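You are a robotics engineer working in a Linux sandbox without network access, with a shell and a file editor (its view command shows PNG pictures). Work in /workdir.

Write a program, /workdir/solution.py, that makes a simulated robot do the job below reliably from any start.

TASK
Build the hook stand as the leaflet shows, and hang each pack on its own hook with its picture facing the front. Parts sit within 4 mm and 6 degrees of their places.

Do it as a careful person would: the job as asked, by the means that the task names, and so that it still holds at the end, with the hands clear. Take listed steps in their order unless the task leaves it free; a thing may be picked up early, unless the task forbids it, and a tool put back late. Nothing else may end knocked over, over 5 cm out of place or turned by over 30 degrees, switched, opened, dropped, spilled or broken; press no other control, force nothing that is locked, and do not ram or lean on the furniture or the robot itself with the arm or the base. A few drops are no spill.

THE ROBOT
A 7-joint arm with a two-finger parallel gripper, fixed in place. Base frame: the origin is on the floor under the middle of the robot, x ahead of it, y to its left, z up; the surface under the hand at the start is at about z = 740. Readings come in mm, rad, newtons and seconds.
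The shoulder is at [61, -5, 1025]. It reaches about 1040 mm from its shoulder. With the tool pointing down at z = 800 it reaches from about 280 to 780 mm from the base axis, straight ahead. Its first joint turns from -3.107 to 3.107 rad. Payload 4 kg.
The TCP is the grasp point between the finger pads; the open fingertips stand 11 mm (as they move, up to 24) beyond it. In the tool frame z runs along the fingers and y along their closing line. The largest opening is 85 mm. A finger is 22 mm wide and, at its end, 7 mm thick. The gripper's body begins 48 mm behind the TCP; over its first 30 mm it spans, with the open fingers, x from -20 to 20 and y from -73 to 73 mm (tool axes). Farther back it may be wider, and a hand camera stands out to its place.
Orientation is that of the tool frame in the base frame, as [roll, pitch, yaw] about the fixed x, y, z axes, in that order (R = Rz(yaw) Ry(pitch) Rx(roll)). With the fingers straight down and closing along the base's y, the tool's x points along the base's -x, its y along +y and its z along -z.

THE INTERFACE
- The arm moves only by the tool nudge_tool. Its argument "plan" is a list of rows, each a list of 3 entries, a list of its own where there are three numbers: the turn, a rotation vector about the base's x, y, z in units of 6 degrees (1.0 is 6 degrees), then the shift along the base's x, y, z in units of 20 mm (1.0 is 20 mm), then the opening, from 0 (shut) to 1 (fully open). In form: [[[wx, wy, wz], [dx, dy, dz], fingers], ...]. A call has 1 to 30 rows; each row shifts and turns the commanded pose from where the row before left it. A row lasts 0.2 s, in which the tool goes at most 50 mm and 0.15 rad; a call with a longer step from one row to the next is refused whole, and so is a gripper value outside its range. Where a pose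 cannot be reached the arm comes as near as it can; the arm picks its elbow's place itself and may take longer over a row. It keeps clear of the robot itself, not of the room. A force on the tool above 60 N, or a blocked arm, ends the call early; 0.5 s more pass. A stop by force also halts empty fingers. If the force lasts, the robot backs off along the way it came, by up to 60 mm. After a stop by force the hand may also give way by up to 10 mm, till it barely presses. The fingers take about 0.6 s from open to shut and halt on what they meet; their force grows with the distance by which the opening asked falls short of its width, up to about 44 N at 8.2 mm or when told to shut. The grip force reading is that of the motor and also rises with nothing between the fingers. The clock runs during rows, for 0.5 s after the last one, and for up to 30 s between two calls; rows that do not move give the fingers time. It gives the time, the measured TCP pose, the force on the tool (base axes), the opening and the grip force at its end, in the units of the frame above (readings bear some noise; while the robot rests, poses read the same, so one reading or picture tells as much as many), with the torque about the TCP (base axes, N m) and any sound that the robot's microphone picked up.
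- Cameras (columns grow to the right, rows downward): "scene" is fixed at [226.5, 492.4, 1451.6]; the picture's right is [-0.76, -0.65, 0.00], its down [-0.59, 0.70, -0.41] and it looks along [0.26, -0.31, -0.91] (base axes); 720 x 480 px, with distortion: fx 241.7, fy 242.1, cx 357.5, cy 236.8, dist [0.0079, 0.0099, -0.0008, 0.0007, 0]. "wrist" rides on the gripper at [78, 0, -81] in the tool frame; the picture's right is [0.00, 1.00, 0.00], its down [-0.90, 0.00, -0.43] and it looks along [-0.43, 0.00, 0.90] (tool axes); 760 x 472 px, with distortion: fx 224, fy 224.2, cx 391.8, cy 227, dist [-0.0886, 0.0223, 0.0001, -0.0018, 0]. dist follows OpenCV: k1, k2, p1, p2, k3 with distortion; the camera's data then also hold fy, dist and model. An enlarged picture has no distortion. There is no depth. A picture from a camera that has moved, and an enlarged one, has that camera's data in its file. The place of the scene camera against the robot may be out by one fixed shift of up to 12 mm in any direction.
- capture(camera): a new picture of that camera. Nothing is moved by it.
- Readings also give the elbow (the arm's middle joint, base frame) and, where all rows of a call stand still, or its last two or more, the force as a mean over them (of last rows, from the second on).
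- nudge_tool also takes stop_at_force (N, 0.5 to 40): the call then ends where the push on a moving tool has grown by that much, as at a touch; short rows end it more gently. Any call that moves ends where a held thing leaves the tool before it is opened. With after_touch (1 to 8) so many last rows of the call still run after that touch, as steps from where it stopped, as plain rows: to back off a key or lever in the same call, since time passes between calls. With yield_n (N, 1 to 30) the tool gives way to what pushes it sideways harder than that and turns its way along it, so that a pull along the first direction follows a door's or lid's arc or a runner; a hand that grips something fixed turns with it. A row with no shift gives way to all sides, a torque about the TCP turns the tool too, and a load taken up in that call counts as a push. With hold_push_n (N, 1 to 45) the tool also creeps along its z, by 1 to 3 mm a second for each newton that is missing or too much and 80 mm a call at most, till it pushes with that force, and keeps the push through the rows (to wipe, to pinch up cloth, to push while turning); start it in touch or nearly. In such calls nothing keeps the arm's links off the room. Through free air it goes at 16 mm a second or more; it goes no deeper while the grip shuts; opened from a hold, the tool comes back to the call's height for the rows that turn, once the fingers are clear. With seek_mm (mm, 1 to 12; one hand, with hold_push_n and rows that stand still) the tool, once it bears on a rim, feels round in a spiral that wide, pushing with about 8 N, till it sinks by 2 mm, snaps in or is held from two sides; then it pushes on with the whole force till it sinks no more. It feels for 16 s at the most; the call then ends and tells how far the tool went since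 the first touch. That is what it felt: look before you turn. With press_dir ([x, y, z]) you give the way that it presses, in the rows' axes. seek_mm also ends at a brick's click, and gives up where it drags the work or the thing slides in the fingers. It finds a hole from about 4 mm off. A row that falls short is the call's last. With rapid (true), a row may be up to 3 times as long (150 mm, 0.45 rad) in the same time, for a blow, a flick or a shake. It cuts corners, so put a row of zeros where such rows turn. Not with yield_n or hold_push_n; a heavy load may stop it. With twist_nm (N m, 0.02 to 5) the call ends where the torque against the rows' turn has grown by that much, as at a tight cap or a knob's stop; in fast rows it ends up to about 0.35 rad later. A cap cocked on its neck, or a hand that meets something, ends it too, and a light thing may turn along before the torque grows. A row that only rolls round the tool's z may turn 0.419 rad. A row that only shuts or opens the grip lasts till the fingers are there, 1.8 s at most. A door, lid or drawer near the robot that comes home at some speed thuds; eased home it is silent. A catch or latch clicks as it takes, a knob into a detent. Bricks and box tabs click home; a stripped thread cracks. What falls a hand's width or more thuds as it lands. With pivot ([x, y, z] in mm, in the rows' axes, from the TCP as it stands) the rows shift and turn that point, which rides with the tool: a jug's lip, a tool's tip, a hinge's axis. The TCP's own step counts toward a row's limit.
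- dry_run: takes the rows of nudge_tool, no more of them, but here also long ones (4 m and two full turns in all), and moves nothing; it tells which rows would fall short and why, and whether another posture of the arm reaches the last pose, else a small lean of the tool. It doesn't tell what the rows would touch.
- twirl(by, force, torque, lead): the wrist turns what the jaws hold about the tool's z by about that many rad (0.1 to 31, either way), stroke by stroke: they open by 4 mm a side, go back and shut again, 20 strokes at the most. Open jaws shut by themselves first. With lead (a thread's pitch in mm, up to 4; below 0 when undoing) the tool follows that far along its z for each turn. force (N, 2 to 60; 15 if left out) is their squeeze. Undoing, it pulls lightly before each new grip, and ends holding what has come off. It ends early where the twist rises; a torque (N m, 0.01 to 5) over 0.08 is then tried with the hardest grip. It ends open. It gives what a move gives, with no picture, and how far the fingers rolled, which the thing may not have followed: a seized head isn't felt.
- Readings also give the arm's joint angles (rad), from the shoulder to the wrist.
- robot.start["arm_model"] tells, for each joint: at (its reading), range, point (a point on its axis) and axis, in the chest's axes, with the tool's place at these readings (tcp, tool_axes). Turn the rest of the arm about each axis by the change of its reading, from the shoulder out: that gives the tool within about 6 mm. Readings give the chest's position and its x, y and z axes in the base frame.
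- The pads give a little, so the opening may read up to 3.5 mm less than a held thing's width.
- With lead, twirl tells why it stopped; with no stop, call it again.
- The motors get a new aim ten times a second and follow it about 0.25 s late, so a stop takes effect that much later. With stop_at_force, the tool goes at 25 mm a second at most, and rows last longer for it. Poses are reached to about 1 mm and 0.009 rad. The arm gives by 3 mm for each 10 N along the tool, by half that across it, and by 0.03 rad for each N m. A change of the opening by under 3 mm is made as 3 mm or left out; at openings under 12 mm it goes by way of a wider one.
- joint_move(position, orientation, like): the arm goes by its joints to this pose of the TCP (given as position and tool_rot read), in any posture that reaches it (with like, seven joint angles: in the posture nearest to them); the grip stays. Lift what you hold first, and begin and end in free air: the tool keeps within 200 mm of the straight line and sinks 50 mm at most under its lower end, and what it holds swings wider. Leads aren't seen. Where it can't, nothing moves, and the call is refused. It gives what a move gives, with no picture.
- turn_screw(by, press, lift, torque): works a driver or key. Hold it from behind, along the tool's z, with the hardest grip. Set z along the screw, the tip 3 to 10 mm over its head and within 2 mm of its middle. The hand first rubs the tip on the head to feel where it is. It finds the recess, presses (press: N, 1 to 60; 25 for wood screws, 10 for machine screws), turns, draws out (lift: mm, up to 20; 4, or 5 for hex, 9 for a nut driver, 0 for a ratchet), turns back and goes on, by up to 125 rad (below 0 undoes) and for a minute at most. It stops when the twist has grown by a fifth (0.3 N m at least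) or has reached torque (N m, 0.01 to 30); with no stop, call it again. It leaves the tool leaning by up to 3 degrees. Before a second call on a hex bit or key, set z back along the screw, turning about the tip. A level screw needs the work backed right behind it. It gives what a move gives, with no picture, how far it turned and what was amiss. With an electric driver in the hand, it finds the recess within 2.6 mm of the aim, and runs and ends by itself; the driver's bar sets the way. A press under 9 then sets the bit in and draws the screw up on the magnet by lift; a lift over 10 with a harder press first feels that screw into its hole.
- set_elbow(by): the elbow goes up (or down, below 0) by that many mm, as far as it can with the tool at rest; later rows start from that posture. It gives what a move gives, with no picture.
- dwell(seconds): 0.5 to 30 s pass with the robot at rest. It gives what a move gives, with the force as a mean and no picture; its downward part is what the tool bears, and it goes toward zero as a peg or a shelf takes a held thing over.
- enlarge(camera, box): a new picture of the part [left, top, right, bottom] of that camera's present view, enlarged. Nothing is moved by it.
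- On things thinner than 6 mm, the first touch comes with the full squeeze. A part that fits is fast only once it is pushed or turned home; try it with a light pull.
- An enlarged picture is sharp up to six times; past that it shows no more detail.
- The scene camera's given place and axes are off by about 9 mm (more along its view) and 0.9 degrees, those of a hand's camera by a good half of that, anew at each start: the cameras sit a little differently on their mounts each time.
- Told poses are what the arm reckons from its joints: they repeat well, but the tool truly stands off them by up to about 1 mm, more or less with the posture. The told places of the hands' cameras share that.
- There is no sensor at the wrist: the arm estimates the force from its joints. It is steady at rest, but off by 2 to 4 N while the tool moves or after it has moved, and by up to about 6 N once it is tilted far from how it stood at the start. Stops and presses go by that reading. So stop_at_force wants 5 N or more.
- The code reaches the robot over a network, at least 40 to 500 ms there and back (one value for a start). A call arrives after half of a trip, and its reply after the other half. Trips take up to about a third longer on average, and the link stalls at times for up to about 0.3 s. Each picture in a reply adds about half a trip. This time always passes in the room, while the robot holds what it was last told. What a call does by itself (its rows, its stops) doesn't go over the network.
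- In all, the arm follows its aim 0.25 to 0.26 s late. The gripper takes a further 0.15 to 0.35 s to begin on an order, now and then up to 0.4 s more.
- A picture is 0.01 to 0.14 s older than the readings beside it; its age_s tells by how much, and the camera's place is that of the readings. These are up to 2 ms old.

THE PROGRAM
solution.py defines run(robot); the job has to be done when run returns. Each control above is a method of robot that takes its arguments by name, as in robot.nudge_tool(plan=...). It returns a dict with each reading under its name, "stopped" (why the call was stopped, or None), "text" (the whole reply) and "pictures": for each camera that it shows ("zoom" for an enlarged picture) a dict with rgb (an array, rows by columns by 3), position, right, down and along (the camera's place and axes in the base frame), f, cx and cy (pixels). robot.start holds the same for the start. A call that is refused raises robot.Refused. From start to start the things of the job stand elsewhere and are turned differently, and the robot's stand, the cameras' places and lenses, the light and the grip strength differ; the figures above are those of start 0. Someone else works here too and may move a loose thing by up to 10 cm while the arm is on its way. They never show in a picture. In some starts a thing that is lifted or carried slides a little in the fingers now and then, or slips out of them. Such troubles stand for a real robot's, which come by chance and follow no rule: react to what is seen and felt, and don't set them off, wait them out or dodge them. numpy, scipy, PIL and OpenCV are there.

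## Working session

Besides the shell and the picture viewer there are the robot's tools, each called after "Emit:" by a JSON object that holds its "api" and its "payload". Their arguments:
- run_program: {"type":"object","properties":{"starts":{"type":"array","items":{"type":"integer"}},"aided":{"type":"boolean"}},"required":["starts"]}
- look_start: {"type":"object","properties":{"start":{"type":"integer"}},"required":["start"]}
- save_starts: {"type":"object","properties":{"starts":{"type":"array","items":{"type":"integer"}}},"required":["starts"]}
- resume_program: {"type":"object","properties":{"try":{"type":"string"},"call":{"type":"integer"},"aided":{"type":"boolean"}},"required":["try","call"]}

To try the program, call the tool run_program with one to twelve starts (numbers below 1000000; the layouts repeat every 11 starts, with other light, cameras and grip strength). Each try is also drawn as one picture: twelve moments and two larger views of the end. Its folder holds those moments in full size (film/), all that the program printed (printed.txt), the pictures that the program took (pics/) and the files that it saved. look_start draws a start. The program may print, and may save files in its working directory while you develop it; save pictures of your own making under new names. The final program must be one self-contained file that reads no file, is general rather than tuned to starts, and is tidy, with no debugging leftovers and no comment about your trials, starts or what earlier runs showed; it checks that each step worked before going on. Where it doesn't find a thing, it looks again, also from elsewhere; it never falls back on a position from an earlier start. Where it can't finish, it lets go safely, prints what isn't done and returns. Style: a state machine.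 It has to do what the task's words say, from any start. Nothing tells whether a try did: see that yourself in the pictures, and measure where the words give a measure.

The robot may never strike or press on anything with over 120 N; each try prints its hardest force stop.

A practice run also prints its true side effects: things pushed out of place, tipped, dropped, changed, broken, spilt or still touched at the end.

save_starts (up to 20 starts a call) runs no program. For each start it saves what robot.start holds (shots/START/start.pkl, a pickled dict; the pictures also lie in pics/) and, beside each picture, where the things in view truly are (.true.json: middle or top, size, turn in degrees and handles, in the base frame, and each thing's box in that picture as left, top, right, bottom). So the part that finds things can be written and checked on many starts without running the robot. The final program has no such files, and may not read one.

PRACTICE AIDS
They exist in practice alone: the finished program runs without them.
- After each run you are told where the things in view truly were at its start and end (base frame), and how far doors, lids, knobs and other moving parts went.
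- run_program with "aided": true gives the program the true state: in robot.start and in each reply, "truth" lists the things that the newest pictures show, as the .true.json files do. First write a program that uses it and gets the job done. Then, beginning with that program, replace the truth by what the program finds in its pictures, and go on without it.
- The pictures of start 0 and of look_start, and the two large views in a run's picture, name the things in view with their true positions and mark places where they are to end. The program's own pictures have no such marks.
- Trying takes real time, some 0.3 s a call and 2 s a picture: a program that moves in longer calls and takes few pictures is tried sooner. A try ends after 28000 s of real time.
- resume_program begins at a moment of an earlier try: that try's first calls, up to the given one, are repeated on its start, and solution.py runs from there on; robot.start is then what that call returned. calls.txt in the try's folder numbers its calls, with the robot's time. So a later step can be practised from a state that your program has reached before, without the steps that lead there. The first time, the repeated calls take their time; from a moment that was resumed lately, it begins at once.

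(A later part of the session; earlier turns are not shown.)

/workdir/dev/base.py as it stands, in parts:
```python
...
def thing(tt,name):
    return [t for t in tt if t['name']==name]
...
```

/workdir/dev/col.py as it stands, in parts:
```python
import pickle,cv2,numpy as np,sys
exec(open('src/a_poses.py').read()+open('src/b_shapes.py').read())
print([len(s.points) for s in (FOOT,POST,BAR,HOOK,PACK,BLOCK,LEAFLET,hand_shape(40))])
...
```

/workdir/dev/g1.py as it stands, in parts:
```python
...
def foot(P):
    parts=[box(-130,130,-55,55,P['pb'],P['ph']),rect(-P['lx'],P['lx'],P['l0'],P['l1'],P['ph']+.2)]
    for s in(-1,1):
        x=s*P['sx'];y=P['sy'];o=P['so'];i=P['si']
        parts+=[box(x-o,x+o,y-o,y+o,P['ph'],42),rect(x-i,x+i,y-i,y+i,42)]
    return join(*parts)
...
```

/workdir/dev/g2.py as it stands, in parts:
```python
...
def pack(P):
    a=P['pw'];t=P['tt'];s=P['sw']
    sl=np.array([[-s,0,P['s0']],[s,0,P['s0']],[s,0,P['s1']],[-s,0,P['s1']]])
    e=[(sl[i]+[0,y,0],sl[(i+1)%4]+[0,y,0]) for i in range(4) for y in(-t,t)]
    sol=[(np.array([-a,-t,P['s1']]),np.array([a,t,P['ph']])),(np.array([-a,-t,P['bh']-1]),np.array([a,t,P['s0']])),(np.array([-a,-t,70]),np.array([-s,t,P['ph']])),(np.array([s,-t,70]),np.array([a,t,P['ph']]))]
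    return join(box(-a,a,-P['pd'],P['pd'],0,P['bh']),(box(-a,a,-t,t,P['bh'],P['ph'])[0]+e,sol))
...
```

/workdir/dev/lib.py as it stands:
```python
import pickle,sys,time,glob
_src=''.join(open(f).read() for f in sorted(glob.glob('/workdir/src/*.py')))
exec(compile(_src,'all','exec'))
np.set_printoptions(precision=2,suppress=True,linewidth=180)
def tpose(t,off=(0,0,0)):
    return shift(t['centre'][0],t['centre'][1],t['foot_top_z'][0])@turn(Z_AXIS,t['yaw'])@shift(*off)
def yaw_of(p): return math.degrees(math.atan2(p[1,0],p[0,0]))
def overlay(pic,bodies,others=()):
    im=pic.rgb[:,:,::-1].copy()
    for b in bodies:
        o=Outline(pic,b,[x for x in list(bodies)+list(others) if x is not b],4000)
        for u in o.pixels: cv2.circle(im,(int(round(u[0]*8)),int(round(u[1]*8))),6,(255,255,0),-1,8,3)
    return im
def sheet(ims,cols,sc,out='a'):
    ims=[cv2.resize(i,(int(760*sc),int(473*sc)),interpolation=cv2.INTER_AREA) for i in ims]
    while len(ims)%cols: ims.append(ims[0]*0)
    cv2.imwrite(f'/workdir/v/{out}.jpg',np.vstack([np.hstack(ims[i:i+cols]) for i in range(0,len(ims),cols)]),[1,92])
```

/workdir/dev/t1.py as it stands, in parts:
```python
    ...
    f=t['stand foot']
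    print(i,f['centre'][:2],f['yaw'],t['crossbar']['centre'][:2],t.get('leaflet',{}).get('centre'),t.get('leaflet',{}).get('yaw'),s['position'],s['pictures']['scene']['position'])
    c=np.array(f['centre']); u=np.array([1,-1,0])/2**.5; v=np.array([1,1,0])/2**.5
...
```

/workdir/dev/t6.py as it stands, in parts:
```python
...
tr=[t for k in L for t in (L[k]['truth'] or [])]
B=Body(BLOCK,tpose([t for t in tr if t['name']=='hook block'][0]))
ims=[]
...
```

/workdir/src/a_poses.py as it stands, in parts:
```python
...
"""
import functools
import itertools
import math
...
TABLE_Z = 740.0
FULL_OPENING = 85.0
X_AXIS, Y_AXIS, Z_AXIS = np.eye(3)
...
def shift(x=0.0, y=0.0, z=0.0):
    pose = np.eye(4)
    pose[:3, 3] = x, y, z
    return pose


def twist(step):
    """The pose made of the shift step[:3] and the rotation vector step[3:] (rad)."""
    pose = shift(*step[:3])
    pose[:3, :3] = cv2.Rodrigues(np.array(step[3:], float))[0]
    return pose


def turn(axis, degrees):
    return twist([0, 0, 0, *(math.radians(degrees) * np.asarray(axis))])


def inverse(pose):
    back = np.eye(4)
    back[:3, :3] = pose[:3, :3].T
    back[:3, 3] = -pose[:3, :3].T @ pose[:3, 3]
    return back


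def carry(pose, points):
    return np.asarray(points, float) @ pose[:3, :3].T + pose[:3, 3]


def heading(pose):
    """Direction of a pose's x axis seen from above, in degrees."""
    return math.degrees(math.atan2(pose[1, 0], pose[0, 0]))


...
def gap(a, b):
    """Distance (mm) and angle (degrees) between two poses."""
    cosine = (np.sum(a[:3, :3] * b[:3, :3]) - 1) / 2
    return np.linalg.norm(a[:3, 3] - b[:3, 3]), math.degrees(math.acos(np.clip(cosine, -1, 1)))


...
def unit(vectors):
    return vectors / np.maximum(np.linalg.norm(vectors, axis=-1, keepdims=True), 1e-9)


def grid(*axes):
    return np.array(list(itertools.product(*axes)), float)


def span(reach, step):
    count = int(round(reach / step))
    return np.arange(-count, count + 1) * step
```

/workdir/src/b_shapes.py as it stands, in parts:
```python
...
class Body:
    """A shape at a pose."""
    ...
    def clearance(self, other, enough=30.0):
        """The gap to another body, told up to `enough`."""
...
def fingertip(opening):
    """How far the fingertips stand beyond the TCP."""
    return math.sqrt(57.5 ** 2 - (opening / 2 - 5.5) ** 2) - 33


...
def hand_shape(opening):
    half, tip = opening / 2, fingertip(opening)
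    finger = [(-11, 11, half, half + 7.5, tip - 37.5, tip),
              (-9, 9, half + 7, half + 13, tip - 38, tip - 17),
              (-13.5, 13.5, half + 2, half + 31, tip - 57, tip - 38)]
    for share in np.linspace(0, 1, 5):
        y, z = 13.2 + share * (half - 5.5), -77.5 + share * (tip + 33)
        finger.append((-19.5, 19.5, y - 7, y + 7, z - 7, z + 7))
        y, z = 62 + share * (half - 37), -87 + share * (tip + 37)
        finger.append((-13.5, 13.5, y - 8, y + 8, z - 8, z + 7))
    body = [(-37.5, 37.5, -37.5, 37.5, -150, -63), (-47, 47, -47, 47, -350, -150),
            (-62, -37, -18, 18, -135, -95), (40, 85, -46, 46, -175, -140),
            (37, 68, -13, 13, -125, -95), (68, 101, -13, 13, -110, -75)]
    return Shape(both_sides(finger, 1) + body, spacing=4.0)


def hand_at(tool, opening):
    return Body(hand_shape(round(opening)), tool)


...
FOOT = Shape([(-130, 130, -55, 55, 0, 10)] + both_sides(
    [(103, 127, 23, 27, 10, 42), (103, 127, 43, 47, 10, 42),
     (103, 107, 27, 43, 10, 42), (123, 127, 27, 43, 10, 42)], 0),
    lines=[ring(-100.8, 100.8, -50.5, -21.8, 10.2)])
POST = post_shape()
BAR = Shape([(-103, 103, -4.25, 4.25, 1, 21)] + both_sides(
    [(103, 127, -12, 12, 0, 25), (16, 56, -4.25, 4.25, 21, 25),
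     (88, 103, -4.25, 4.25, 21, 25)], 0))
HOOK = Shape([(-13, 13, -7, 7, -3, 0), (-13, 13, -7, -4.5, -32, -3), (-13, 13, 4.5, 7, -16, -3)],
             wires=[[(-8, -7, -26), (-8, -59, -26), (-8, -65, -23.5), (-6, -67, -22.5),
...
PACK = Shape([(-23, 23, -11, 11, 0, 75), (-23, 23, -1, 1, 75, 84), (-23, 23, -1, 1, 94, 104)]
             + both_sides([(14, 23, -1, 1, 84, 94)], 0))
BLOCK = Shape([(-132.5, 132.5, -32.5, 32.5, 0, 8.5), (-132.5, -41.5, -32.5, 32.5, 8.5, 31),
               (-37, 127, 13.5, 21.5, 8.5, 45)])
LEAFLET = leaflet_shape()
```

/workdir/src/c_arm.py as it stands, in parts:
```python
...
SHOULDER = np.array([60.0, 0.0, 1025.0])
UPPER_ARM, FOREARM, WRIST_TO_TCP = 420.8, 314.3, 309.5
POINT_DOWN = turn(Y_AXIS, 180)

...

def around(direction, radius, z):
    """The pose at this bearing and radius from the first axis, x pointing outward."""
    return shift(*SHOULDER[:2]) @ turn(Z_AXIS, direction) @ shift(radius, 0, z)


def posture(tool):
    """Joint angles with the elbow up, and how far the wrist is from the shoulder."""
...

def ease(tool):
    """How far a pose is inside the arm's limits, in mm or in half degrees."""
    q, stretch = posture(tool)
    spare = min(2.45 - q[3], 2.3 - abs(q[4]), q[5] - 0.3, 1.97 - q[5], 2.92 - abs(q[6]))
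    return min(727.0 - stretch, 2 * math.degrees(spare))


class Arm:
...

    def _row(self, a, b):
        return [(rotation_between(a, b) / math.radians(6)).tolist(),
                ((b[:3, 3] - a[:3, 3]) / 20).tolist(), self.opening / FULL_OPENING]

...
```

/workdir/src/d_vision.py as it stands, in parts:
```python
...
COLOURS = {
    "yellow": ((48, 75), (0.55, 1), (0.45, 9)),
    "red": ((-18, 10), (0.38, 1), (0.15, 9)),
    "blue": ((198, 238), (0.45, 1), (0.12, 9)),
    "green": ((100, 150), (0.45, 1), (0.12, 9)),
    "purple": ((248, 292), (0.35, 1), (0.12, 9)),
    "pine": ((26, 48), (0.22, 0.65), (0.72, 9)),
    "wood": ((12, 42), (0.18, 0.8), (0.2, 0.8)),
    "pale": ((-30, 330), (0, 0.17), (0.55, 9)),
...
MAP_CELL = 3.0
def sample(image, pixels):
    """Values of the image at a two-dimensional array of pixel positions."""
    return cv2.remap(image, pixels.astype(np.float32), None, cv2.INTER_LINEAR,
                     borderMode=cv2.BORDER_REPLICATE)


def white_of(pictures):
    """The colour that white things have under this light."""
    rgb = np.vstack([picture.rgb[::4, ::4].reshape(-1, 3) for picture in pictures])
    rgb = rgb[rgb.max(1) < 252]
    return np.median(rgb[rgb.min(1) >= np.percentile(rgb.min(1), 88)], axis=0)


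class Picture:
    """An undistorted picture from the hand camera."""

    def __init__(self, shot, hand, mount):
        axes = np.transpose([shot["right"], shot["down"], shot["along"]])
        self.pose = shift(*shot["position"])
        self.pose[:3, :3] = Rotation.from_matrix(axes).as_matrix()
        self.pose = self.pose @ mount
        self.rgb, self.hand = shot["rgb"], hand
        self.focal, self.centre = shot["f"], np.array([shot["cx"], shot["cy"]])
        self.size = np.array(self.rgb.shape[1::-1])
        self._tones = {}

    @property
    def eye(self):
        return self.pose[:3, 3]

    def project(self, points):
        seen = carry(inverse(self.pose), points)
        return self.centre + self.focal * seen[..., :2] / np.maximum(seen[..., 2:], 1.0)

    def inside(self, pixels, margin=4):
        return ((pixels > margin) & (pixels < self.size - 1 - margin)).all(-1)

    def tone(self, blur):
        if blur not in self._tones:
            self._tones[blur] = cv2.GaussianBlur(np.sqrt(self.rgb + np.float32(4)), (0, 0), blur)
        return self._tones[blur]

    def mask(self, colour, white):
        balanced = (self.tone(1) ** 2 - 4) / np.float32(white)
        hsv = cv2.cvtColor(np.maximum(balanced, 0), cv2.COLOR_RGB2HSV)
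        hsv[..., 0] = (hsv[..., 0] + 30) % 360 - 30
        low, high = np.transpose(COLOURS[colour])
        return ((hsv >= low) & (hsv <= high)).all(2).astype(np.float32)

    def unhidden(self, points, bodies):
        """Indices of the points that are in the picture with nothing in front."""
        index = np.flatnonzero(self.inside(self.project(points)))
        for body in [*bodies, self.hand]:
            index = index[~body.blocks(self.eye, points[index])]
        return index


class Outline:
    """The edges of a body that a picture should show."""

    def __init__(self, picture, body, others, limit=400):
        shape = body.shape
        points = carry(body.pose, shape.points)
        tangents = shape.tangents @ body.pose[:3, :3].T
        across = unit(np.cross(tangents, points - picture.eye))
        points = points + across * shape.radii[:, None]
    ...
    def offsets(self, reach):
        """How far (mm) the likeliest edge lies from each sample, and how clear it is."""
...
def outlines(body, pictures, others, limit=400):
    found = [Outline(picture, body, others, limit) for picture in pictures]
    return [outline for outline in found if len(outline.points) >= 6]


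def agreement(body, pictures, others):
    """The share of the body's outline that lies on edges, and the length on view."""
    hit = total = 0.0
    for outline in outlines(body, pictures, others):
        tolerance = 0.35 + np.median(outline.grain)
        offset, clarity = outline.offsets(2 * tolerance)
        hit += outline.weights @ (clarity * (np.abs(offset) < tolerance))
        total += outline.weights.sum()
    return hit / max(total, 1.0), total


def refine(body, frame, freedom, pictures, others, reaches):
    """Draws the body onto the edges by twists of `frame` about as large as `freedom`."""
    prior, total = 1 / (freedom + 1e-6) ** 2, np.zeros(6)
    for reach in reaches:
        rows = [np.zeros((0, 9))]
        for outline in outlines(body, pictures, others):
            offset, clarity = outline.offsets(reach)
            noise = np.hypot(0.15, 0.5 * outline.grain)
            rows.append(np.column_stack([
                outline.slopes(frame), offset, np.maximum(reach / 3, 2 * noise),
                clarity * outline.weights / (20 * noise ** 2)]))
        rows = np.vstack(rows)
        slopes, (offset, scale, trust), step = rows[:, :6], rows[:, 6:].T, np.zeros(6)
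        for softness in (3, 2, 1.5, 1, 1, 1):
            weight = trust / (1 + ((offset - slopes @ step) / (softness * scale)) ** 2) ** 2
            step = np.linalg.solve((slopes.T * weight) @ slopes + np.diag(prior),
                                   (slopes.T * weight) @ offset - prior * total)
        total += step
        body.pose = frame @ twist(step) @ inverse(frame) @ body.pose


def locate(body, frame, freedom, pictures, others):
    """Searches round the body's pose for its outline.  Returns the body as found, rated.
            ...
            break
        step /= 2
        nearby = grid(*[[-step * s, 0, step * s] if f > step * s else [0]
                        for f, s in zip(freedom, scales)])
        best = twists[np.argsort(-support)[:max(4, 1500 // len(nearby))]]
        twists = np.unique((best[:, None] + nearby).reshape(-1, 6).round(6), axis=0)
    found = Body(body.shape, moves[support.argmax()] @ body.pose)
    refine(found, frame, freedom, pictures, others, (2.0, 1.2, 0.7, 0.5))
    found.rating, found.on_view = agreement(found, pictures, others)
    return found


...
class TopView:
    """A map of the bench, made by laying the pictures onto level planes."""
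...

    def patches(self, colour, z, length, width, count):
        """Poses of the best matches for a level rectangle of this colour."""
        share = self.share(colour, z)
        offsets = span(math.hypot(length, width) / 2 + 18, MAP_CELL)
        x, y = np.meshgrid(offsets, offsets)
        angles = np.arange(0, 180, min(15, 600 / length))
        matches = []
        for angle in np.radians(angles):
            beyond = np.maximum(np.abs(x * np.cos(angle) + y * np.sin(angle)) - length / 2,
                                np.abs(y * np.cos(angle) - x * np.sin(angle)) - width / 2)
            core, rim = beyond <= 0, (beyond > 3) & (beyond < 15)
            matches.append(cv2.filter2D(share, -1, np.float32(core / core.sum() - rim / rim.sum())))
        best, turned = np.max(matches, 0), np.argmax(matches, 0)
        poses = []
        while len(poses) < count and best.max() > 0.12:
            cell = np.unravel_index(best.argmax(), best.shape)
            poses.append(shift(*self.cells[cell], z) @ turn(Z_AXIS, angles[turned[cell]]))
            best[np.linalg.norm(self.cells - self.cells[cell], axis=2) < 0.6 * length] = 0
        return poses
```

View /workdir/v/a.jpg

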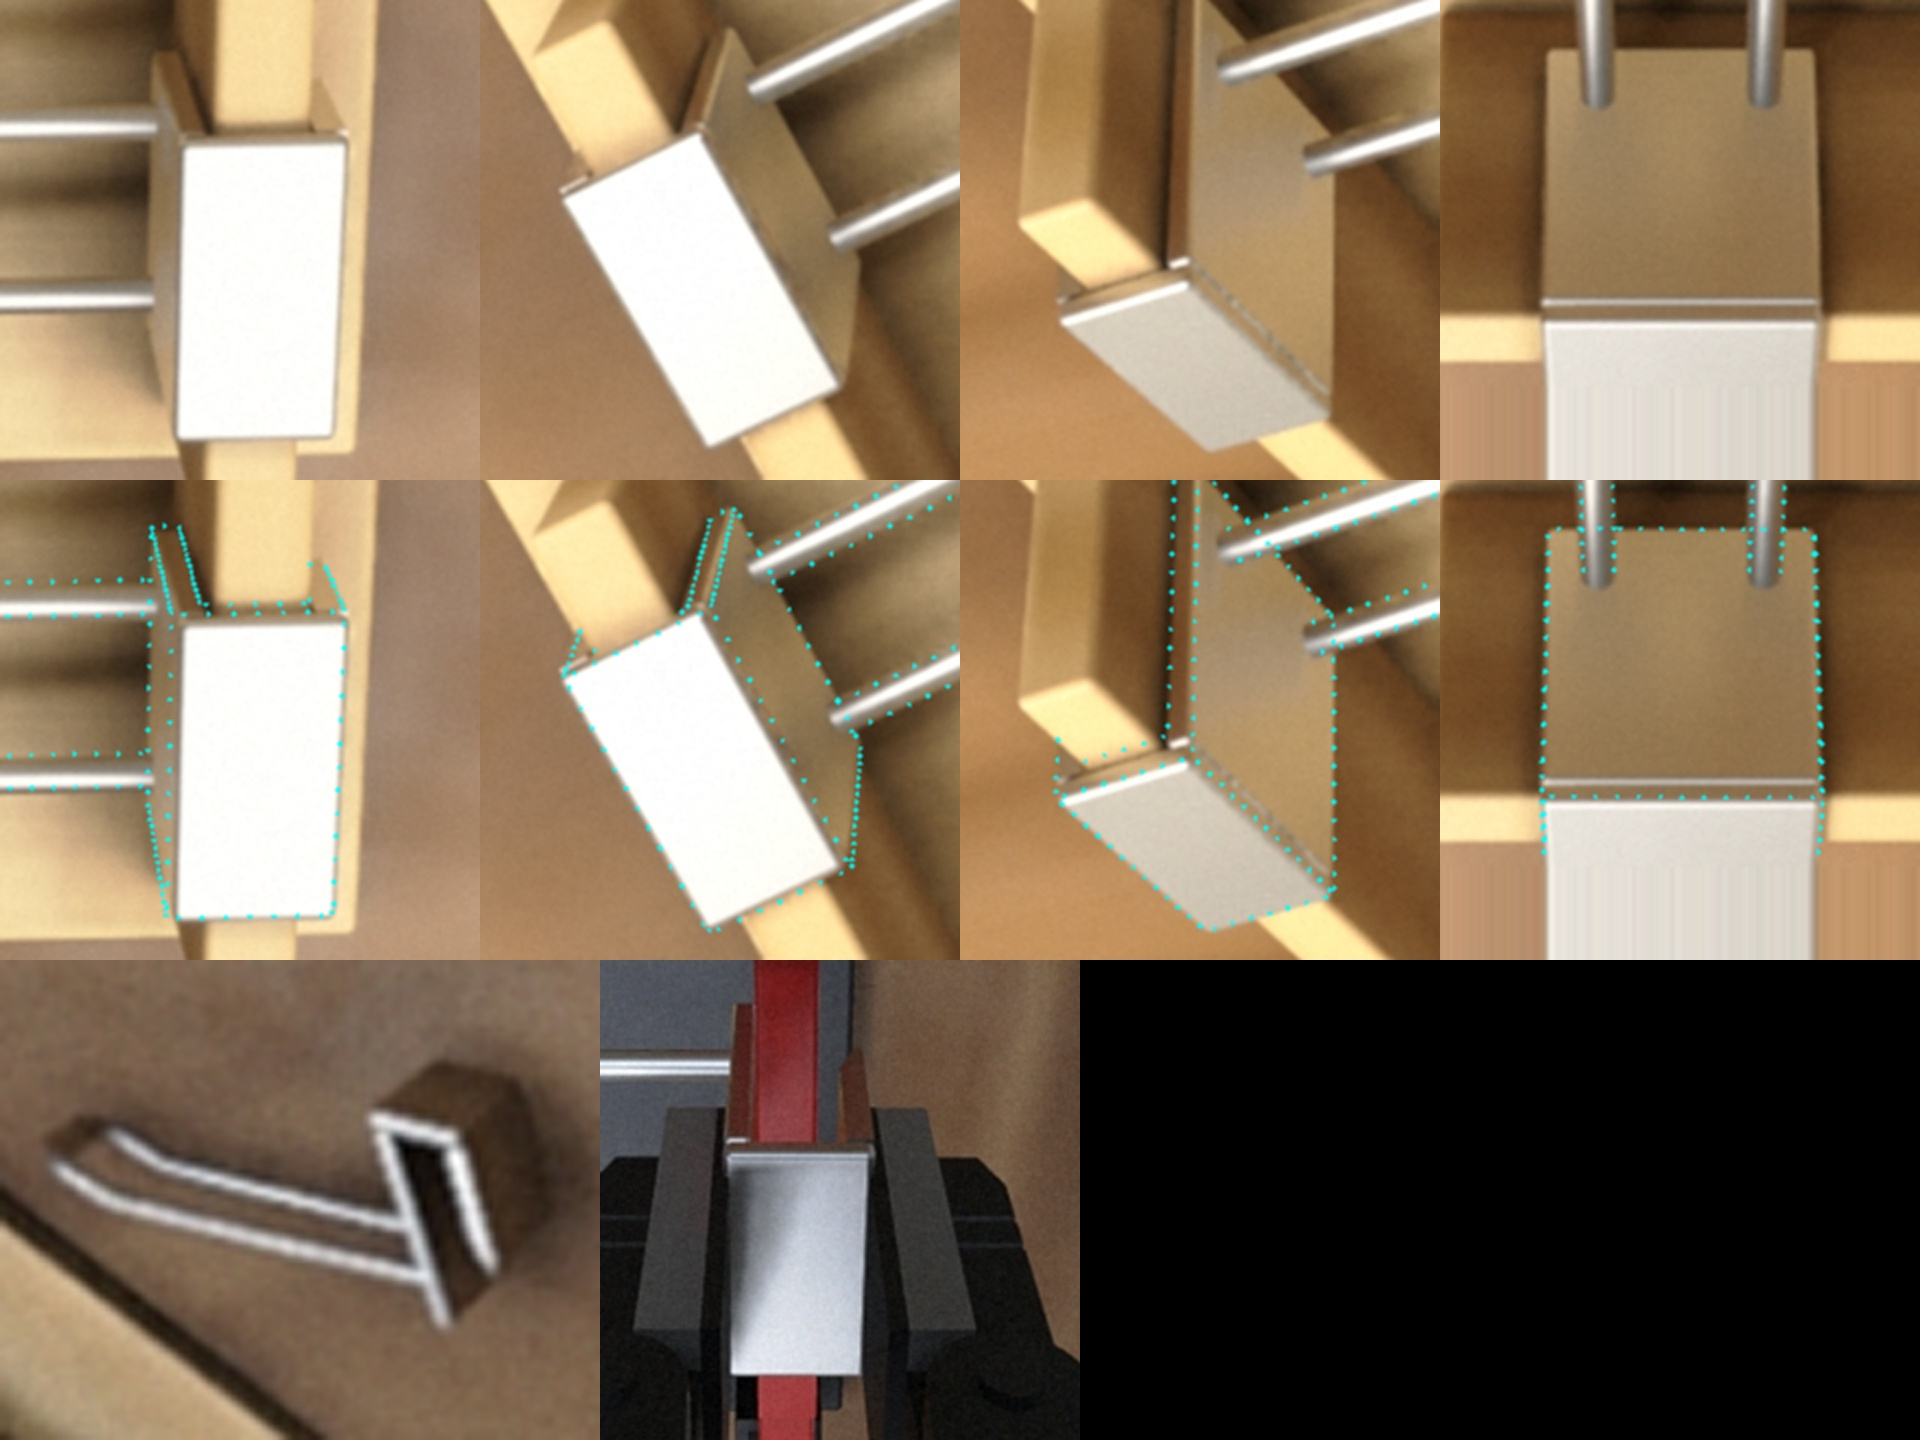

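```bash
cd /workdir; python3 - <<'E'
s=open('src/b_shapes.py').read()
s=s.replace("(-13, 13, 4.5, 7, -16, -3)]","(-13, 13, 4.5, 7, -23, -3)]")
s=s.replace('''              (-9, 9, half + 7, half + 13, tip - 38, tip - 17),
              (-13.5, 13.5, half + 2, half + 31, tip - 57, tip - 38)]
''','''              (-9, 9, half + 7, half + 13, tip - 38, tip - 17),
              (-13.5, 13.5, half + 2, half + 19, tip - 46, tip - 36),
              (-13.5, 13.5, half + 19, half + 25, tip - 46, tip - 41),
              (-13.5, 13.5, half + 2, half + 31, tip - 57, tip - 45.5)]
''')
s=s.replace("finger.append((-19.5, 19.5, y - 7, y + 7, z - 7, z + 7))","finger.append((-19.5, 19.5, y - 5.5, y + 5.5, z - 6, z + 6))")
s=s.replace('''        y, z = 62 + share * (half - 37), -87 + share * (tip + 37)
        finger.append((-13.5, 13.5, y - 8, y + 8, z - 8, z + 7))''','''        y, z = 62 + share * (half - 37), -87 + share * (tip + 34)
        finger.append((-13.5, 13.5, y - 7, y + 7, z - 8, z + 6))''')
s=s.replace("body, spacing=4.0)","body, spacing=5.0)")
s=s.replace('''    @property
    def lowest(self):
        return (self.shape.points @ self.pose[2, :3]).min() + self.pose[2, 3]
''','''    @property
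    def corners(self):
        return carry(self.pose, self.shape.corners)

    @property
    def lowest(self):
        return (self.shape.points @ self.pose[2, :3]).min() + self.pose[2, 3]

    @property
    def highest(self):
        return (self.shape.points @ self.pose[2, :3]).max() + self.pose[2, 3]
''')
open('src/b_shapes.py','w').write(s)

s=open('src/d_vision.py').read()
s=s.replace('''    "pine": ((26, 48), (0.22, 0.65), (0.72, 9)),
''','''    "pine": ((31, 52), (0.15, 0.65), (0.62, 9)),
''')
s=s.replace('''        low, high = np.transpose(COLOURS[colour])
        return ((hsv >= low) & (hsv <= high)).all(2).astype(np.float32)
''','''        low, high = np.transpose(COLOURS["wood"])
        bench = hsv[((hsv >= low) & (hsv <= high)).all(2)]
        low, high = np.transpose(COLOURS[colour])
        if colour == "pine" and len(bench):  # yellower and lighter than the bench
            low[[0, 2]] = np.median(bench[:, 0]) + 3.5, np.median(bench[:, 2]) * 1.08
        return ((hsv >= low) & (hsv <= high)).all(2).astype(np.float32)
''')
s=s.replace('''    def mask(self, colour, white):
        balanced''','''    def mask(self, colour, white):
        if colour not in self._masks:
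            self._masks[colour] = self._classify(colour, white)
        return self._masks[colour]

    def _classify(self, colour, white):
        balanced''').replace("self._tones = {}","self._tones, self._masks = {}, {}")
s=s.replace('''        axes = np.transpose([shot["right"], shot["down"], shot["along"]])
        self.pose = shift(*shot["position"])
        self.pose[:3, :3] = Rotation.from_matrix(axes).as_matrix()
        self.pose = self.pose @ mount
''','''        self.pose = camera_pose(shot) @ mount
''')
s=s.replace('''class Picture:''','''def camera_pose(shot):
    axes = np.transpose([shot["right"], shot["down"], shot["along"]])
    pose = shift(*shot["position"])
    pose[:3, :3] = Rotation.from_matrix(axes).as_matrix()
    return pose


class Picture:''')
s=s.replace('''class Outline:''','''class Camera:
    """Takes enlarged pictures with the hand camera."""

    def __init__(self, robot, arm):
        self.robot, self.arm = robot, arm
        shot = robot.start["pictures"]["wrist"]
        self.told_place = inverse(arm.pose) @ camera_pose(shot)
        self.mount = np.eye(4)
        self.lens = np.array([[shot["f"], 0, shot["cx"]], [0, shot["fy"], shot["cy"]], [0, 0, 1]])
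        self.distortion = np.array(shot["dist"], float)
        self.size = np.array(shot["rgb"].shape[1::-1])

    @property
    def place(self):
        """The camera's pose in the tool frame."""
        return self.told_place @ self.mount

    def _enlarge(self, seen, margin):
        seen = np.column_stack([seen[:, :2], np.maximum(seen[:, 2], 20)])
        pixels = cv2.projectPoints(seen, np.zeros(3), np.zeros(3), self.lens, self.distortion)[0]
        pixels = np.clip(pixels[:, 0], 0, self.size)
        size = np.clip(np.ptp(pixels, axis=0) + 2 * margin, self.size / 6, self.size)
        corner = np.clip((pixels.min(0) + pixels.max(0) - size) / 2, 0, self.size - size)
        reply = self.robot.enlarge(camera="wrist", box=[int(v) for v in (*corner, *corner + size)])
        return Picture(reply["pictures"]["zoom"], self.arm.hand, self.mount)

    def close_up(self, points, margin=14):
        return self._enlarge(carry(inverse(self.arm.pose @ self.place), points), margin)

    def wide(self):
        """A picture of the whole field that the fingers leave free."""
        return self._enlarge(grid([0], [-105, 9], [100]), 0)


class Outline:''')
open('src/d_vision.py','w').write(s)

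s=open('src/c_arm.py').read()
s=s.replace('''def ease(tool):''','''def tool_at(q):
    """The inverse of posture."""
    arm = twist([*SHOULDER, 0, 0, q[0]]) @ twist([0, 0, 0, 0, q[1], 0]) @ shift(z=UPPER_ARM)
    arm = arm @ twist([0, 0, 0, 0, q[3], 0]) @ shift(z=FOREARM) @ twist([0, 0, 0, 0, 0, -q[4]])
    return arm @ twist([0, 0, 0, 0, q[5], 0]) @ twist([0, 0, WRIST_TO_TCP, 0, 0, math.pi - q[6]])


def ease(tool):''')
s=s.replace('''def around(''','''def radius_of(point):
    return math.hypot(point[0] - SHOULDER[0], point[1] - SHOULDER[1])


def around(''')
s=s.replace("return min(727.0 - stretch,","return min(FULL_STRETCH - stretch,").replace("POINT_DOWN = turn","FULL_STRETCH = 727.0\nPOINT_DOWN = turn")
s=s.replace('''    def _row(self''','''    @property
    def hand(self):
        return hand_at(self.pose, min(self.width, FULL_OPENING))

    def _row(self''')
open('src/c_arm.py','w').write(s)
s=open('src/a_poses.py').read()
s=s.replace("import functools\n","import collections\nimport enum\nimport functools\n")
open('src/a_poses.py','w').write(s)
E
cat > src/e_parts.py <<'E'


# ----------------------------------------------------------------------------- parts

# The tool's pose in the part's frame, the width held, the opening asked and a cost.
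Grasp = collections.namedtuple("Grasp", "pose width ask cost")


def grasps(width, ask, points, spins, leans, depths, cost=0):
    """Grasps from the part's top, with the fingertips `depth` beyond each point."""
    found = []
    for (i, point), spin, lean, (j, depth) in itertools.product(
            enumerate(points), spins, leans, enumerate(depths)):
        pose = shift(*point) @ turn(Z_AXIS, spin) @ turn(Y_AXIS, lean) @ POINT_DOWN
        found.append(Grasp(pose @ shift(z=depth - fingertip(width)), width, ask,
                           cost + 12 * i + 15 * j + abs(lean) + 0.3 * max(lean, 0)))
    return found


class Rest:
    """A way for a thing to lie, known by a level patch of its colour."""

    def __init__(self, shape, tip, patch, length, width, turns, freedom):
        self.pose = tip @ shift(*-np.array(patch))
        self.height = -Body(shape, self.pose).lowest
        self.length, self.width, self.turns = length, width, turns
        self.freedom = (freedom[0], freedom[0], 0, 0, 0, freedom[1])


class Kind:
    """What all parts of one sort share.

    paint: points that show the part's colour.  twins: turns that leave it the same.
    way_in: shifts from its place that lead it there.  press: how far past its place it is sent.
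    """

    def __init__(self, shape, paint=(), rests=(), grasps=(), twins=(np.eye(4),), way_in=(),
                 press=0.0):
        self.shape, self.paint, self.grasps, self.twins = shape, paint, grasps, twins
        self.rests = [Rest(shape, *rest) for rest in rests]
        self.way_in, self.press = [shift(*offset) for offset in way_in], press


UPRIGHT, HALF_TURN = np.eye(4), turn(Z_AXIS, 180)
FOOT_KIND = Kind(FOOT, grid(span(95, 10), [-48, -24], [10]),
                 [(UPRIGHT, (0, -36, 10), 201, 29, (0, 180), (15, 4))])
BLOCK_KIND = Kind(BLOCK, grid(span(125, 10), [-25], [8]),
                  [(UPRIGHT, (0, 0, 15), 265, 65, (0, 180), (15, 5))])
LEAFLET_KIND = Kind(LEAFLET, grid(span(200, 10), [2], [4]),
                    [(UPRIGHT, (0, 20, 5), 420, 30, (0, 180), (25, 4))])
POST_KIND = Kind(
    POST,
    grasps=[grasp._replace(pose=turn(X_AXIS, end) @ grasp.pose) for end in (0, 180)
            for grasp in grasps(15, 0, [(0, 0, 57)], (0, 90, 180, 270), span(60, 10), (14, -1))],
    twins=[turn(Z_AXIS, spin) @ turn(X_AXIS, end)
           for spin in (0, 90, 180, 270) for end in (0, 180)],
    way_in=[(0, 0, 42), (0, 0, 0)], press=4.0)
BAR_KIND = Kind(
    BAR, grid(span(120, 6), [0], [15]),
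    [(UPRIGHT, (0, 0, 22), 254, 10, (0,), (8, 4))],
    grasps(8.5, 0, [(x, 0, 12) for x in (0, 36, -36)], (0, 180), span(30, 10), (9, 4)),
    twins=[UPRIGHT, HALF_TURN], way_in=[(0, 0, 31), (0, 0, 0)], press=4.0)
HOOK_KIND = Kind(
    HOOK, grasps=grasps(14, 0, [(0, 0, -9)], (0, 180), span(40, 10), (10, 5)),
    way_in=[(0, -3, 38), (0, -3, 23.5), (0, -0.2, 23.5), (0, -0.2, 0)], press=2.0)
PACK_KIND = Kind(
    PACK, grid([-19, 19], [0], [80, 89, 99]),
    [(UPRIGHT, (0, 0, 75), 46, 22, (0, 45, 90, 135), (20, 24))],
    grasps(46, 43, [(0, 0, 62)], (90, 270), span(50, 10), (6, 0)),
    way_in=[(0, -47, 7), (0, -30, 7), (0, -20, 4), (0, 0, 3.5), (0, 0, 0.5)])

# Places as the leaflet shows them, and where the block holds its parts.
SOCKETS = [shift(x, 35, 87) for x in (-115, 115)]
BAR_PLACE = shift(0, 35, 142)
NOTCHES = [shift(x, 0, 24) for x in (-72, 0, 72)]
ON_HOOK = shift(0, -33.5, -118.5)
PACK_COLOURS = ["blue", "green", "purple"]
BLOCK_HOLES = [shift(x, 0, 83) for x in (-64, -112)]
BLOCK_RAIL = [shift(x, 17, 48) for x in (-12.5, 45.5, 103.5)]


class Thing(Body):
    """Something on the bench; its pose is None while it is not found.

    holder: the thing that it stands in or hangs on.  slot: which of its kind's places it is for.
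    """

    def __init__(self, name, kind, colour=None, slot=None):
        super().__init__(kind.shape, None)
        self.name, self.kind, self.colour, self.slot = name, kind, colour, slot
        self.holder = None
        self.facing_known = kind is not PACK_KIND
        self.tries = 0


class Bench:
    """All that is known about the things on the bench."""

    def __init__(self):
        self.foot = Thing("foot", FOOT_KIND, "yellow")
        self.block = Thing("hook block", BLOCK_KIND, "pine")
        self.posts = [Thing(f"post {i + 1}", POST_KIND) for i in range(2)]
        self.bar = Thing("crossbar", BAR_KIND, "red", 0)
        self.hooks = [Thing(f"hook {i + 1}", HOOK_KIND) for i in range(3)]
        self.packs = [Thing(f"{colour} pack", PACK_KIND, colour, slot)
                      for slot, colour in enumerate(PACK_COLOURS)]
        self.steps = [self.posts, [self.bar], self.hooks, self.packs]
        self.parts = [part for step in self.steps for part in step]
        self.leaflets = []
        self.white = None

    def bodies(self, *but):
        return [thing for thing in (self.foot, self.block, *self.parts, *self.leaflets)
                if thing.pose is not None and thing not in but]

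    def fitted(self, kind):
        return {part.slot: part for part in self.parts
                if part.kind is kind and part.holder is self.foot}

    def move(self, thing, pose):
        """Gives a thing a new pose; what it holds goes with it."""
        for part in self.parts:
            if part.holder is thing:
                part.pose = pose @ inverse(thing.pose) @ part.pose
        thing.pose = pose

    def free_slots(self, part):
        """The places that this part could go to now."""
        ready = {POST_KIND: [0, 1], BAR_KIND: [0] * (len(self.fitted(POST_KIND)) == 2),
                 HOOK_KIND: [0, 1, 2] * len(self.fitted(BAR_KIND)),
                 PACK_KIND: [slot for slot in self.fitted(HOOK_KIND) if slot == part.slot]}
        return [slot for slot in ready[part.kind] if slot not in self.fitted(part.kind)]

    def drawn_place(self, kind, slot):
        """The place in the leaflet, in the foot's frame."""
        if kind is POST_KIND:
            return SOCKETS[slot]
        if kind is BAR_KIND:
            return BAR_PLACE
        return BAR_PLACE @ NOTCHES[slot] @ (ON_HOOK if kind is PACK_KIND else UPRIGHT)

    def support(self, kind, slot):
        """The thing by which a part is steered to its place."""
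        if kind is PACK_KIND:
            return self.fitted(HOOK_KIND)[slot]
        return self.bar if kind is HOOK_KIND else self.foot

    def place(self, kind, slot):
        """Where the part has to go, given how the parts under it really sit."""
        drawn = self.foot.pose @ self.drawn_place(kind, slot)
        if kind is BAR_KIND:
            left, right = (carry(self.fitted(POST_KIND)[i].pose, [0, 0, 75]) for i in (0, 1))
            direction = math.degrees(math.atan2(*(right - left)[1::-1]))
            return shift(*(left + right)[:2] / 2, drawn[2, 3]) @ turn(Z_AXIS, direction)
        if kind is HOOK_KIND:
            return self.bar.pose @ NOTCHES[slot]
        if kind is PACK_KIND:
            hook = self.support(kind, slot).pose
            wire = carry(hook, [0, -45, -26])
            return shift(*wire) @ turn(Z_AXIS, heading(hook)) @ shift(0, 45, 26) @ ON_HOOK
        return drawn

    def misfit(self, part):
        """Distance and angle between a part and its place in the leaflet."""
        drawn = Body(part.shape, self.foot.pose @ self.drawn_place(part.kind, part.slot))
        return np.linalg.norm(part.middle - drawn.middle), gap(part.pose, drawn.pose)[1]

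    def way_out(self, part):
        """The part's poses from clear of its holder down to where it is."""
        if part.holder is self.foot:
            return [part.pose @ offset for offset in part.kind.way_in[:-1]] + [part.pose]
        return [shift(z=40 if part.holder else 20) @ part.pose, part.pose]


def tint(thing, body, pictures, others, white):
    """The share of the thing's painted points that show its colour with it at this pose."""
    points, values = carry(body.pose, thing.kind.paint), [np.zeros(0)]
    for picture in pictures:
        index = picture.unhidden(points, others)
        if len(index):
            mask = picture.mask(thing.colour, white)
            values.append(sample(mask, picture.project(points[index])[None])[0])
    values = np.concatenate(values)
    return values.mean() if len(values) else 0.0


def sightings(thing, view, others):
    """Yields each likely place of the thing on the bench top."""
    for rest in thing.kind.rests:
        for patch in view.patches(thing.colour, TABLE_Z + rest.height, rest.length, rest.width, 6):
            guesses = [Body(thing.shape, patch @ turn(Z_AXIS, angle) @ rest.pose)
                       for angle in rest.turns]
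            found = max((locate(guess, patch, rest.freedom, view.pictures, others)
                         for guess in guesses), key=lambda body: body.rating)
            if (found.rating > 0.5 and all(found.clearance(other) > -3 for other in others)
                    and tint(thing, found, view.pictures, others, view.white) > 0.5):
                yield found


def search(thing, view, others):
    """The best sighting of the thing, or None."""
    best = None
    for found in sightings(thing, view, others):
        if best is None or found.rating > best.rating:
            best = found
        if best.rating > 0.7:
            break
    return best


def front_share(pack, pictures, others, white):
    """Above a half where the pack's -y face is the one with the picture; None if unseen.

    The picture is printed on the pack's own colour, while the back is plain card.
    """
    def chroma(picture, points):
        pixels = picture.project(points)[None]
        logs = np.log(np.mean(sample(picture.tone(1), pixels)[0] ** 2, axis=0) / white)
        return logs - logs.mean()

    clearest, share = 12.0, None
    for picture, side in itertools.product(pictures, (-1, 1)):
        face = carry(pack.pose, grid(span(15, 3), [11 * side], np.arange(36, 69, 3)))
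        face = face[picture.unhidden(face, [pack, *others])]
        tab = carry(pack.pose, grid([-19, 19], [0], np.arange(78, 101, 2)))
        tab = tab[picture.unhidden(tab, others)]
        if len(face) > 50 and len(tab) > 4:
            sight = picture.eye - face.mean(0)
            height = 33 * side * (pack.pose[:3, 1] @ sight) * picture.focal / (sight @ sight)
            if height > clearest:
                own = chroma(picture, tab)
                coloured = np.clip(2.5 * (chroma(picture, face) @ own) / (own @ own), 0, 1)
                clearest, share = height, coloured if side < 0 else 1 - coloured
    return share
E
cat > dev/t4.py <<'E'
exec(open('/workdir/dev/lib.py').read())
NAMES={'foot':'stand foot','hook block':'hook block','crossbar':'crossbar','blue pack':'bag clip pack','green pack':'jar label pack','purple pack':'drying sachet pack'}
for run,s in [('009',0),('009',6)]+[('008',s) for s in list(range(11))+[24]]:
    L=pickle.load(open(f'runs/{run}_start{s}/log.pkl','rb'))
    T={t['name']:t for l in L for t in l['truth']}
    m=pickle.load(open(f'runs/008_start{s}/mount.pkl','rb'))
    P=[Picture(l,hand_at(l['tool'],l['width']),m) for l in L[:3]]
    white=white_of(P); tv=TopView(P,white); t0=time.time(); line=f'{s}: '; B=Bench()
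    for f in sightings(Thing('l',LEAFLET_KIND,'pale'),tv,[]):
        if f.pose[:3,1]@unit(f.middle-SHOULDER)>0 and all(f.clearance(o)>0 for o in B.leaflets):
            B.leaflets.append(f); line+=f"L{np.linalg.norm(f.pose[:3,3]-tpose(T['leaflet'],(0,-96,0))[:3,3]):.0f}/{f.rating:.2f} "
    for th in (B.foot,B.block,B.bar,*B.packs):
        e=search(th,tv,B.bodies())
        if e is None: line+=f'| {th.name[:4]} NONE '; continue
        th.pose=e.pose; tp=tpose(T[NAMES[th.name]]); d=(yaw_of(e.pose)-yaw_of(tp)+90)%360-90
        line+=f"| {th.name[:4]} {e.rating:.2f} {np.linalg.norm(e.pose[:3,3]-tp[:3,3]):.0f}mm {d:.0f}d "
        if th.kind is PACK_KIND:
            f=front_share(th,P,B.bodies(th),white); line+='f-' if f is None else f'f{f:.2f}'
    print(line,round(time.time()-t0,1),flush=True)
q=np.array([.5,.4,0,1.2,.3,1.1,-2.]); print(posture(tool_at(q))[0])
E
python3 dev/t4.py 2>&1
```

```text
0: L3/0.76 | foot 0.78 2mm 1d | hook 0.70 1mm 0d | cros 0.89 1mm 180d | blue 0.81 1mm 180d f-| gree 0.85 3mm 179d f-| purp 0.76 2mm 180d f- 8.3
6: L2/0.77 | foot 0.67 1mm 1d | hook 0.75 0mm 0d | cros 0.86 2mm 180d | blue 0.81 2mm 0d f-| gree 0.77 1mm 182d f-| purp 0.76 3mm 178d f- 11.2
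0: L3/0.73 L650/0.93 | foot 0.76 1mm 1d | hook 0.57 1mm 0d | cros 0.62 90mm 180d | blue 0.81 2mm 181d f-| gree 0.87 3mm 181d f-| purp 0.84 1mm 180d f- 9.8
1: L6/0.86 | foot 0.68 4mm 1d | hook 0.67 3mm 0d | cros 0.61 2mm 179d | blue 0.75 3mm 179d f-| gree 0.77 4mm 181d f-| purp 0.64 5mm 1d f- 15.1
2: L1/0.95 L248/0.51 L248/0.54 | foot 0.71 2mm 1d | hook 0.82 2mm 0d | cros 0.96 2mm 180d | blue 0.78 1mm -2d f-| gree 0.81 1mm 179d f-| purp 0.74 1mm 179d f- 9.1
3: L2/0.97 L222/0.57 | foot 0.96 0mm -0d | hook 0.79 0mm -0d | cros 0.96 1mm 180d | blue 0.78 1mm 181d f-| gree 0.85 1mm 180d f-| purp 0.86 0mm 180d f- 9.2
4: L5/0.64 | foot 0.70 2mm -1d | hook 0.79 1mm -0d | cros 0.60 3mm -0d | blue 0.75 5mm -1d f-| gree 0.65 3mm 176d f-| purp 0.73 6mm 180d f- 12.1
5: L1/0.70 L642/0.98 L506/0.73 | foot 0.86 1mm -0d | hook 0.70 1mm 0d | cros 0.98 1mm 180d | blue 0.95 1mm 180d f-| gree 0.89 2mm 1d f-| purp 0.90 1mm 180d f- 9.5
6: L2/0.96 L732/0.58 | foot 0.63 2mm -0d | hook NONE | cros 0.90 2mm 180d | blue 0.76 2mm 0d f1.00| gree 0.82 1mm 180d f-| purp 0.76 2mm 180d f- 10.6
7: L1/0.71 | foot 0.77 1mm -0d | hook 0.81 1mm -0d | cros 0.73 1mm 180d | blue 0.80 1mm 180d f-| gree 0.86 1mm 181d f-| purp 0.83 1mm 181d f- 7.9
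8: L3/0.71 | foot 0.82 2mm 1d | hook 0.61 2mm -0d | cros 0.94 2mm -0d | blue 0.79 2mm 179d f-| gree 0.73 2mm 181d f0.00| purp 0.77 1mm 181d f- 8.6
9: L1/0.62 L776/0.93 | foot 0.93 3mm 0d | hook 0.83 2mm -1d | cros 0.91 3mm 180d | blue 0.87 2mm 180d f-| gree 0.90 2mm 179d f-| purp 0.85 2mm 180d f- 8.2
10: L3/0.88 L339/0.79 L657/0.52 | foot 0.92 3mm 0d | hook 0.84 2mm 1d | cros 0.91 3mm 0d | blue 0.93 2mm 179d f-| gree 0.80 3mm -0d f-| purp 0.84 2mm 0d f- 7.8
24: L4/0.80 L224/0.51 | foot 0.61 3mm 0d | hook 0.78 2mm -0d | cros 0.88 1mm 180d | blue 0.72 4mm 0d f-| gree 0.70 4mm 177d f-| purp 0.66 3mm 181d f- 20.3
[ 0.5  0.4  0.   1.2  0.3  1.1 -2. ]
```

```bash
cd /workdir; python3 - <<'E'
s=open('src/e_parts.py').read()
s=s.replace("clearest, share = 12.0, None","clearest, share = 5.0, None")
s=s.replace('''def search(thing, view, others):
    """The best sighting of the thing, or None."""
    best = None
    for found in sightings(thing, view, others):
        if best is None or found.rating > best.rating:
            best = found
        if best.rating > 0.7:
            break
    return best
''','''def search(thing, view, others):
    """The best sighting of the whole thing, or None."""
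    best = None
    for found in sightings(thing, view, others):
        whole = any(picture.inside(picture.project(found.corners), -10).all()
                    for picture in view.pictures)
        if whole and (best is None or found.rating > best.rating):
            best = found
            if best.rating > 0.72:
                break
    return best


def search_leaflets(view, others):
    """The leaflets that face the robot; the hand has to keep clear of them."""
    leaflets, wood = [], view.share("wood", TABLE_Z)
    found = sightings(Thing("leaflet", LEAFLET_KIND, "pale"), view, others)
    for sheet in sorted(found, key=lambda body: -body.rating):
        before = carry(sheet.pose, grid(span(200, 10), [-12], [0]))
        if (sheet.pose[:3, 1] @ (sheet.middle - SHOULDER) > 0
                and view.look_up(wood, before).mean() > 0.4
                and all(sheet.clearance(other) > 0 for other in leaflets)):
            leaflets.append(sheet)
    return leaflets
''')
open('src/e_parts.py','w').write(s)
s=open('src/d_vision.py').read()
s=s.replace('''    found.rating, found.on_view = agreement(found, pictures, others)
    return found
''','''    found.rating, found.on_view = agreement(found, pictures, others)
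    return found
''')
s=s.replace('''    hit = total = 0.0
    for outline in outlines(body, pictures, others):
        tolerance''','''    hit = total = 0.0
    for picture in pictures:
        eased = Body(body.shape, body.pose)
        if len(pictures) > 1:  # far-apart views disagree by a millimetre or two
            refine(eased, shift(*body.middle), np.array([2, 2, 2, 0, 0, 0.01]), [picture],
                   others, (3, 2))
        for outline in outlines(eased, [picture], others):
            tolerance = 0.35 + np.median(outline.grain)
            offset, clarity = outline.offsets(2 * tolerance)
            hit += outline.weights @ (clarity * (np.abs(offset) < tolerance))
            total += outline.weights.sum()
    return hit / max(total, 1.0), total
@@@''')
a=s.index('@@@'); b=s.index('def refine(')
s=s[:a]+'\n\n'+s[b:]
s=s.replace('''    def patches(self''','''    def look_up(self, layer, points):
        return sample(layer, (points[None, :, :2] - self.origin) / MAP_CELL)[0]

    def patches(self''')
open('src/d_vision.py','w').write(s)
s=open('dev/t4.py').read()
a=s.index("    for f in sightings"); b=s.index("    for th in")
s=s[:a]+s[b:]
s=s.replace("    print(line","""    for f in search_leaflets(tv,B.bodies()): line+=f" L{np.linalg.norm(f.pose[:3,3]-tpose(T['leaflet'],(0,-96,0))[:3,3]):.0f}/{f.rating:.2f}"
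    print(line""")
open('dev/t4.py','w').write(s)
E
python3 dev/t4.py 2>&1
```

```text
0: | foot 0.94 2mm 1d | hook 0.77 1mm 0d | cros 0.98 1mm 180d | blue 0.85 1mm 180d f-| gree 0.87 3mm 179d f0.66| purp 0.84 2mm 180d f- L3/0.90 8.8
6: | foot 0.82 1mm 1d | hook 0.81 0mm 0d | cros 0.90 2mm 180d | blue 0.86 2mm 0d f1.00| gree 0.89 1mm 182d f0.50| purp 0.81 3mm 178d f0.57 L2/1.00 9.4
0: | foot 0.94 1mm 1d | hook NONE | cros NONE | blue 0.82 2mm 181d f-| gree 0.93 3mm 181d f0.67| purp 0.83 1mm 180d f- L650/1.00 L3/0.84 9.5
1: | foot 0.73 4mm 1d | hook 0.75 3mm 0d | cros 0.84 2mm 179d | blue 0.78 3mm 179d f1.00| gree 0.93 4mm 181d f0.33| purp 0.85 1mm 178d f0.00 L6/0.99 8.4
2: | foot 0.95 2mm 1d | hook 0.83 2mm 0d | cros 0.97 2mm 180d | blue 0.84 1mm -2d f1.00| gree 0.85 1mm 179d f0.47| purp 0.78 1mm 179d f- L1/1.00 L248/0.55 L248/0.52 8.3
3: | foot 0.96 0mm -0d | hook 0.84 0mm -0d | cros 0.98 1mm 180d | blue 0.82 1mm 181d f-| gree 0.87 1mm 180d f0.17| purp 0.89 0mm 180d f0.22 L2/0.98 L222/0.56 8.4
4: | foot 0.86 2mm -1d | hook 0.82 1mm -0d | cros 0.85 3mm -0d | blue 0.91 5mm -1d f0.90| gree 0.77 3mm 176d f0.00| purp 0.91 6mm 180d f0.00 L5/0.65 8.3
5: | foot 0.88 1mm -0d | hook NONE | cros 0.98 1mm 180d | blue 0.95 1mm 180d f-| gree 0.88 2mm 1d f1.00| purp 0.89 1mm 180d f- L642/1.00 L1/0.95 8.8
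6: | foot 0.73 2mm -0d | hook NONE | cros 0.91 2mm 180d | blue 0.87 2mm 0d f1.00| gree 0.85 1mm 180d f0.45| purp 0.88 2mm 180d f- L2/1.00 L732/0.57 8.9
7: | foot 0.81 1mm -0d | hook 0.80 1mm -0d | cros 0.84 1mm 180d | blue 0.82 1mm 180d f0.00| gree 0.87 1mm 0d f0.49| purp 0.85 1mm 181d f- L1/0.90 8.3
8: | foot 0.87 2mm 1d | hook 0.67 2mm -0d | cros 0.95 2mm -0d | blue 0.85 2mm 179d f0.49| gree 0.77 2mm 181d f0.00| purp 0.81 1mm 181d f- L3/1.00 9.2
9: | foot 0.98 3mm 0d | hook 0.82 2mm -1d | cros 0.93 3mm 180d | blue 0.87 2mm 180d f0.00| gree 0.89 2mm 179d f0.27| purp 0.84 2mm 180d f0.00 L1/1.00 L776/1.00 8.1
10: | foot 0.93 3mm 0d | hook NONE | cros 0.92 3mm 0d | blue 0.93 2mm 179d f-| gree 0.84 3mm -0d f0.81| purp 0.84 2mm 0d f0.43 L3/0.95 L657/0.52 9.1
24: | foot 0.82 3mm 0d | hook 0.87 2mm -0d | cros 0.90 1mm 180d | blue 0.93 4mm -0d f0.98| gree 0.87 4mm 177d f0.04| purp 0.82 3mm 181d f- L4/0.99 L224/0.58 8.4
[ 0.5  0.4  0.   1.2  0.3  1.1 -2. ]
```

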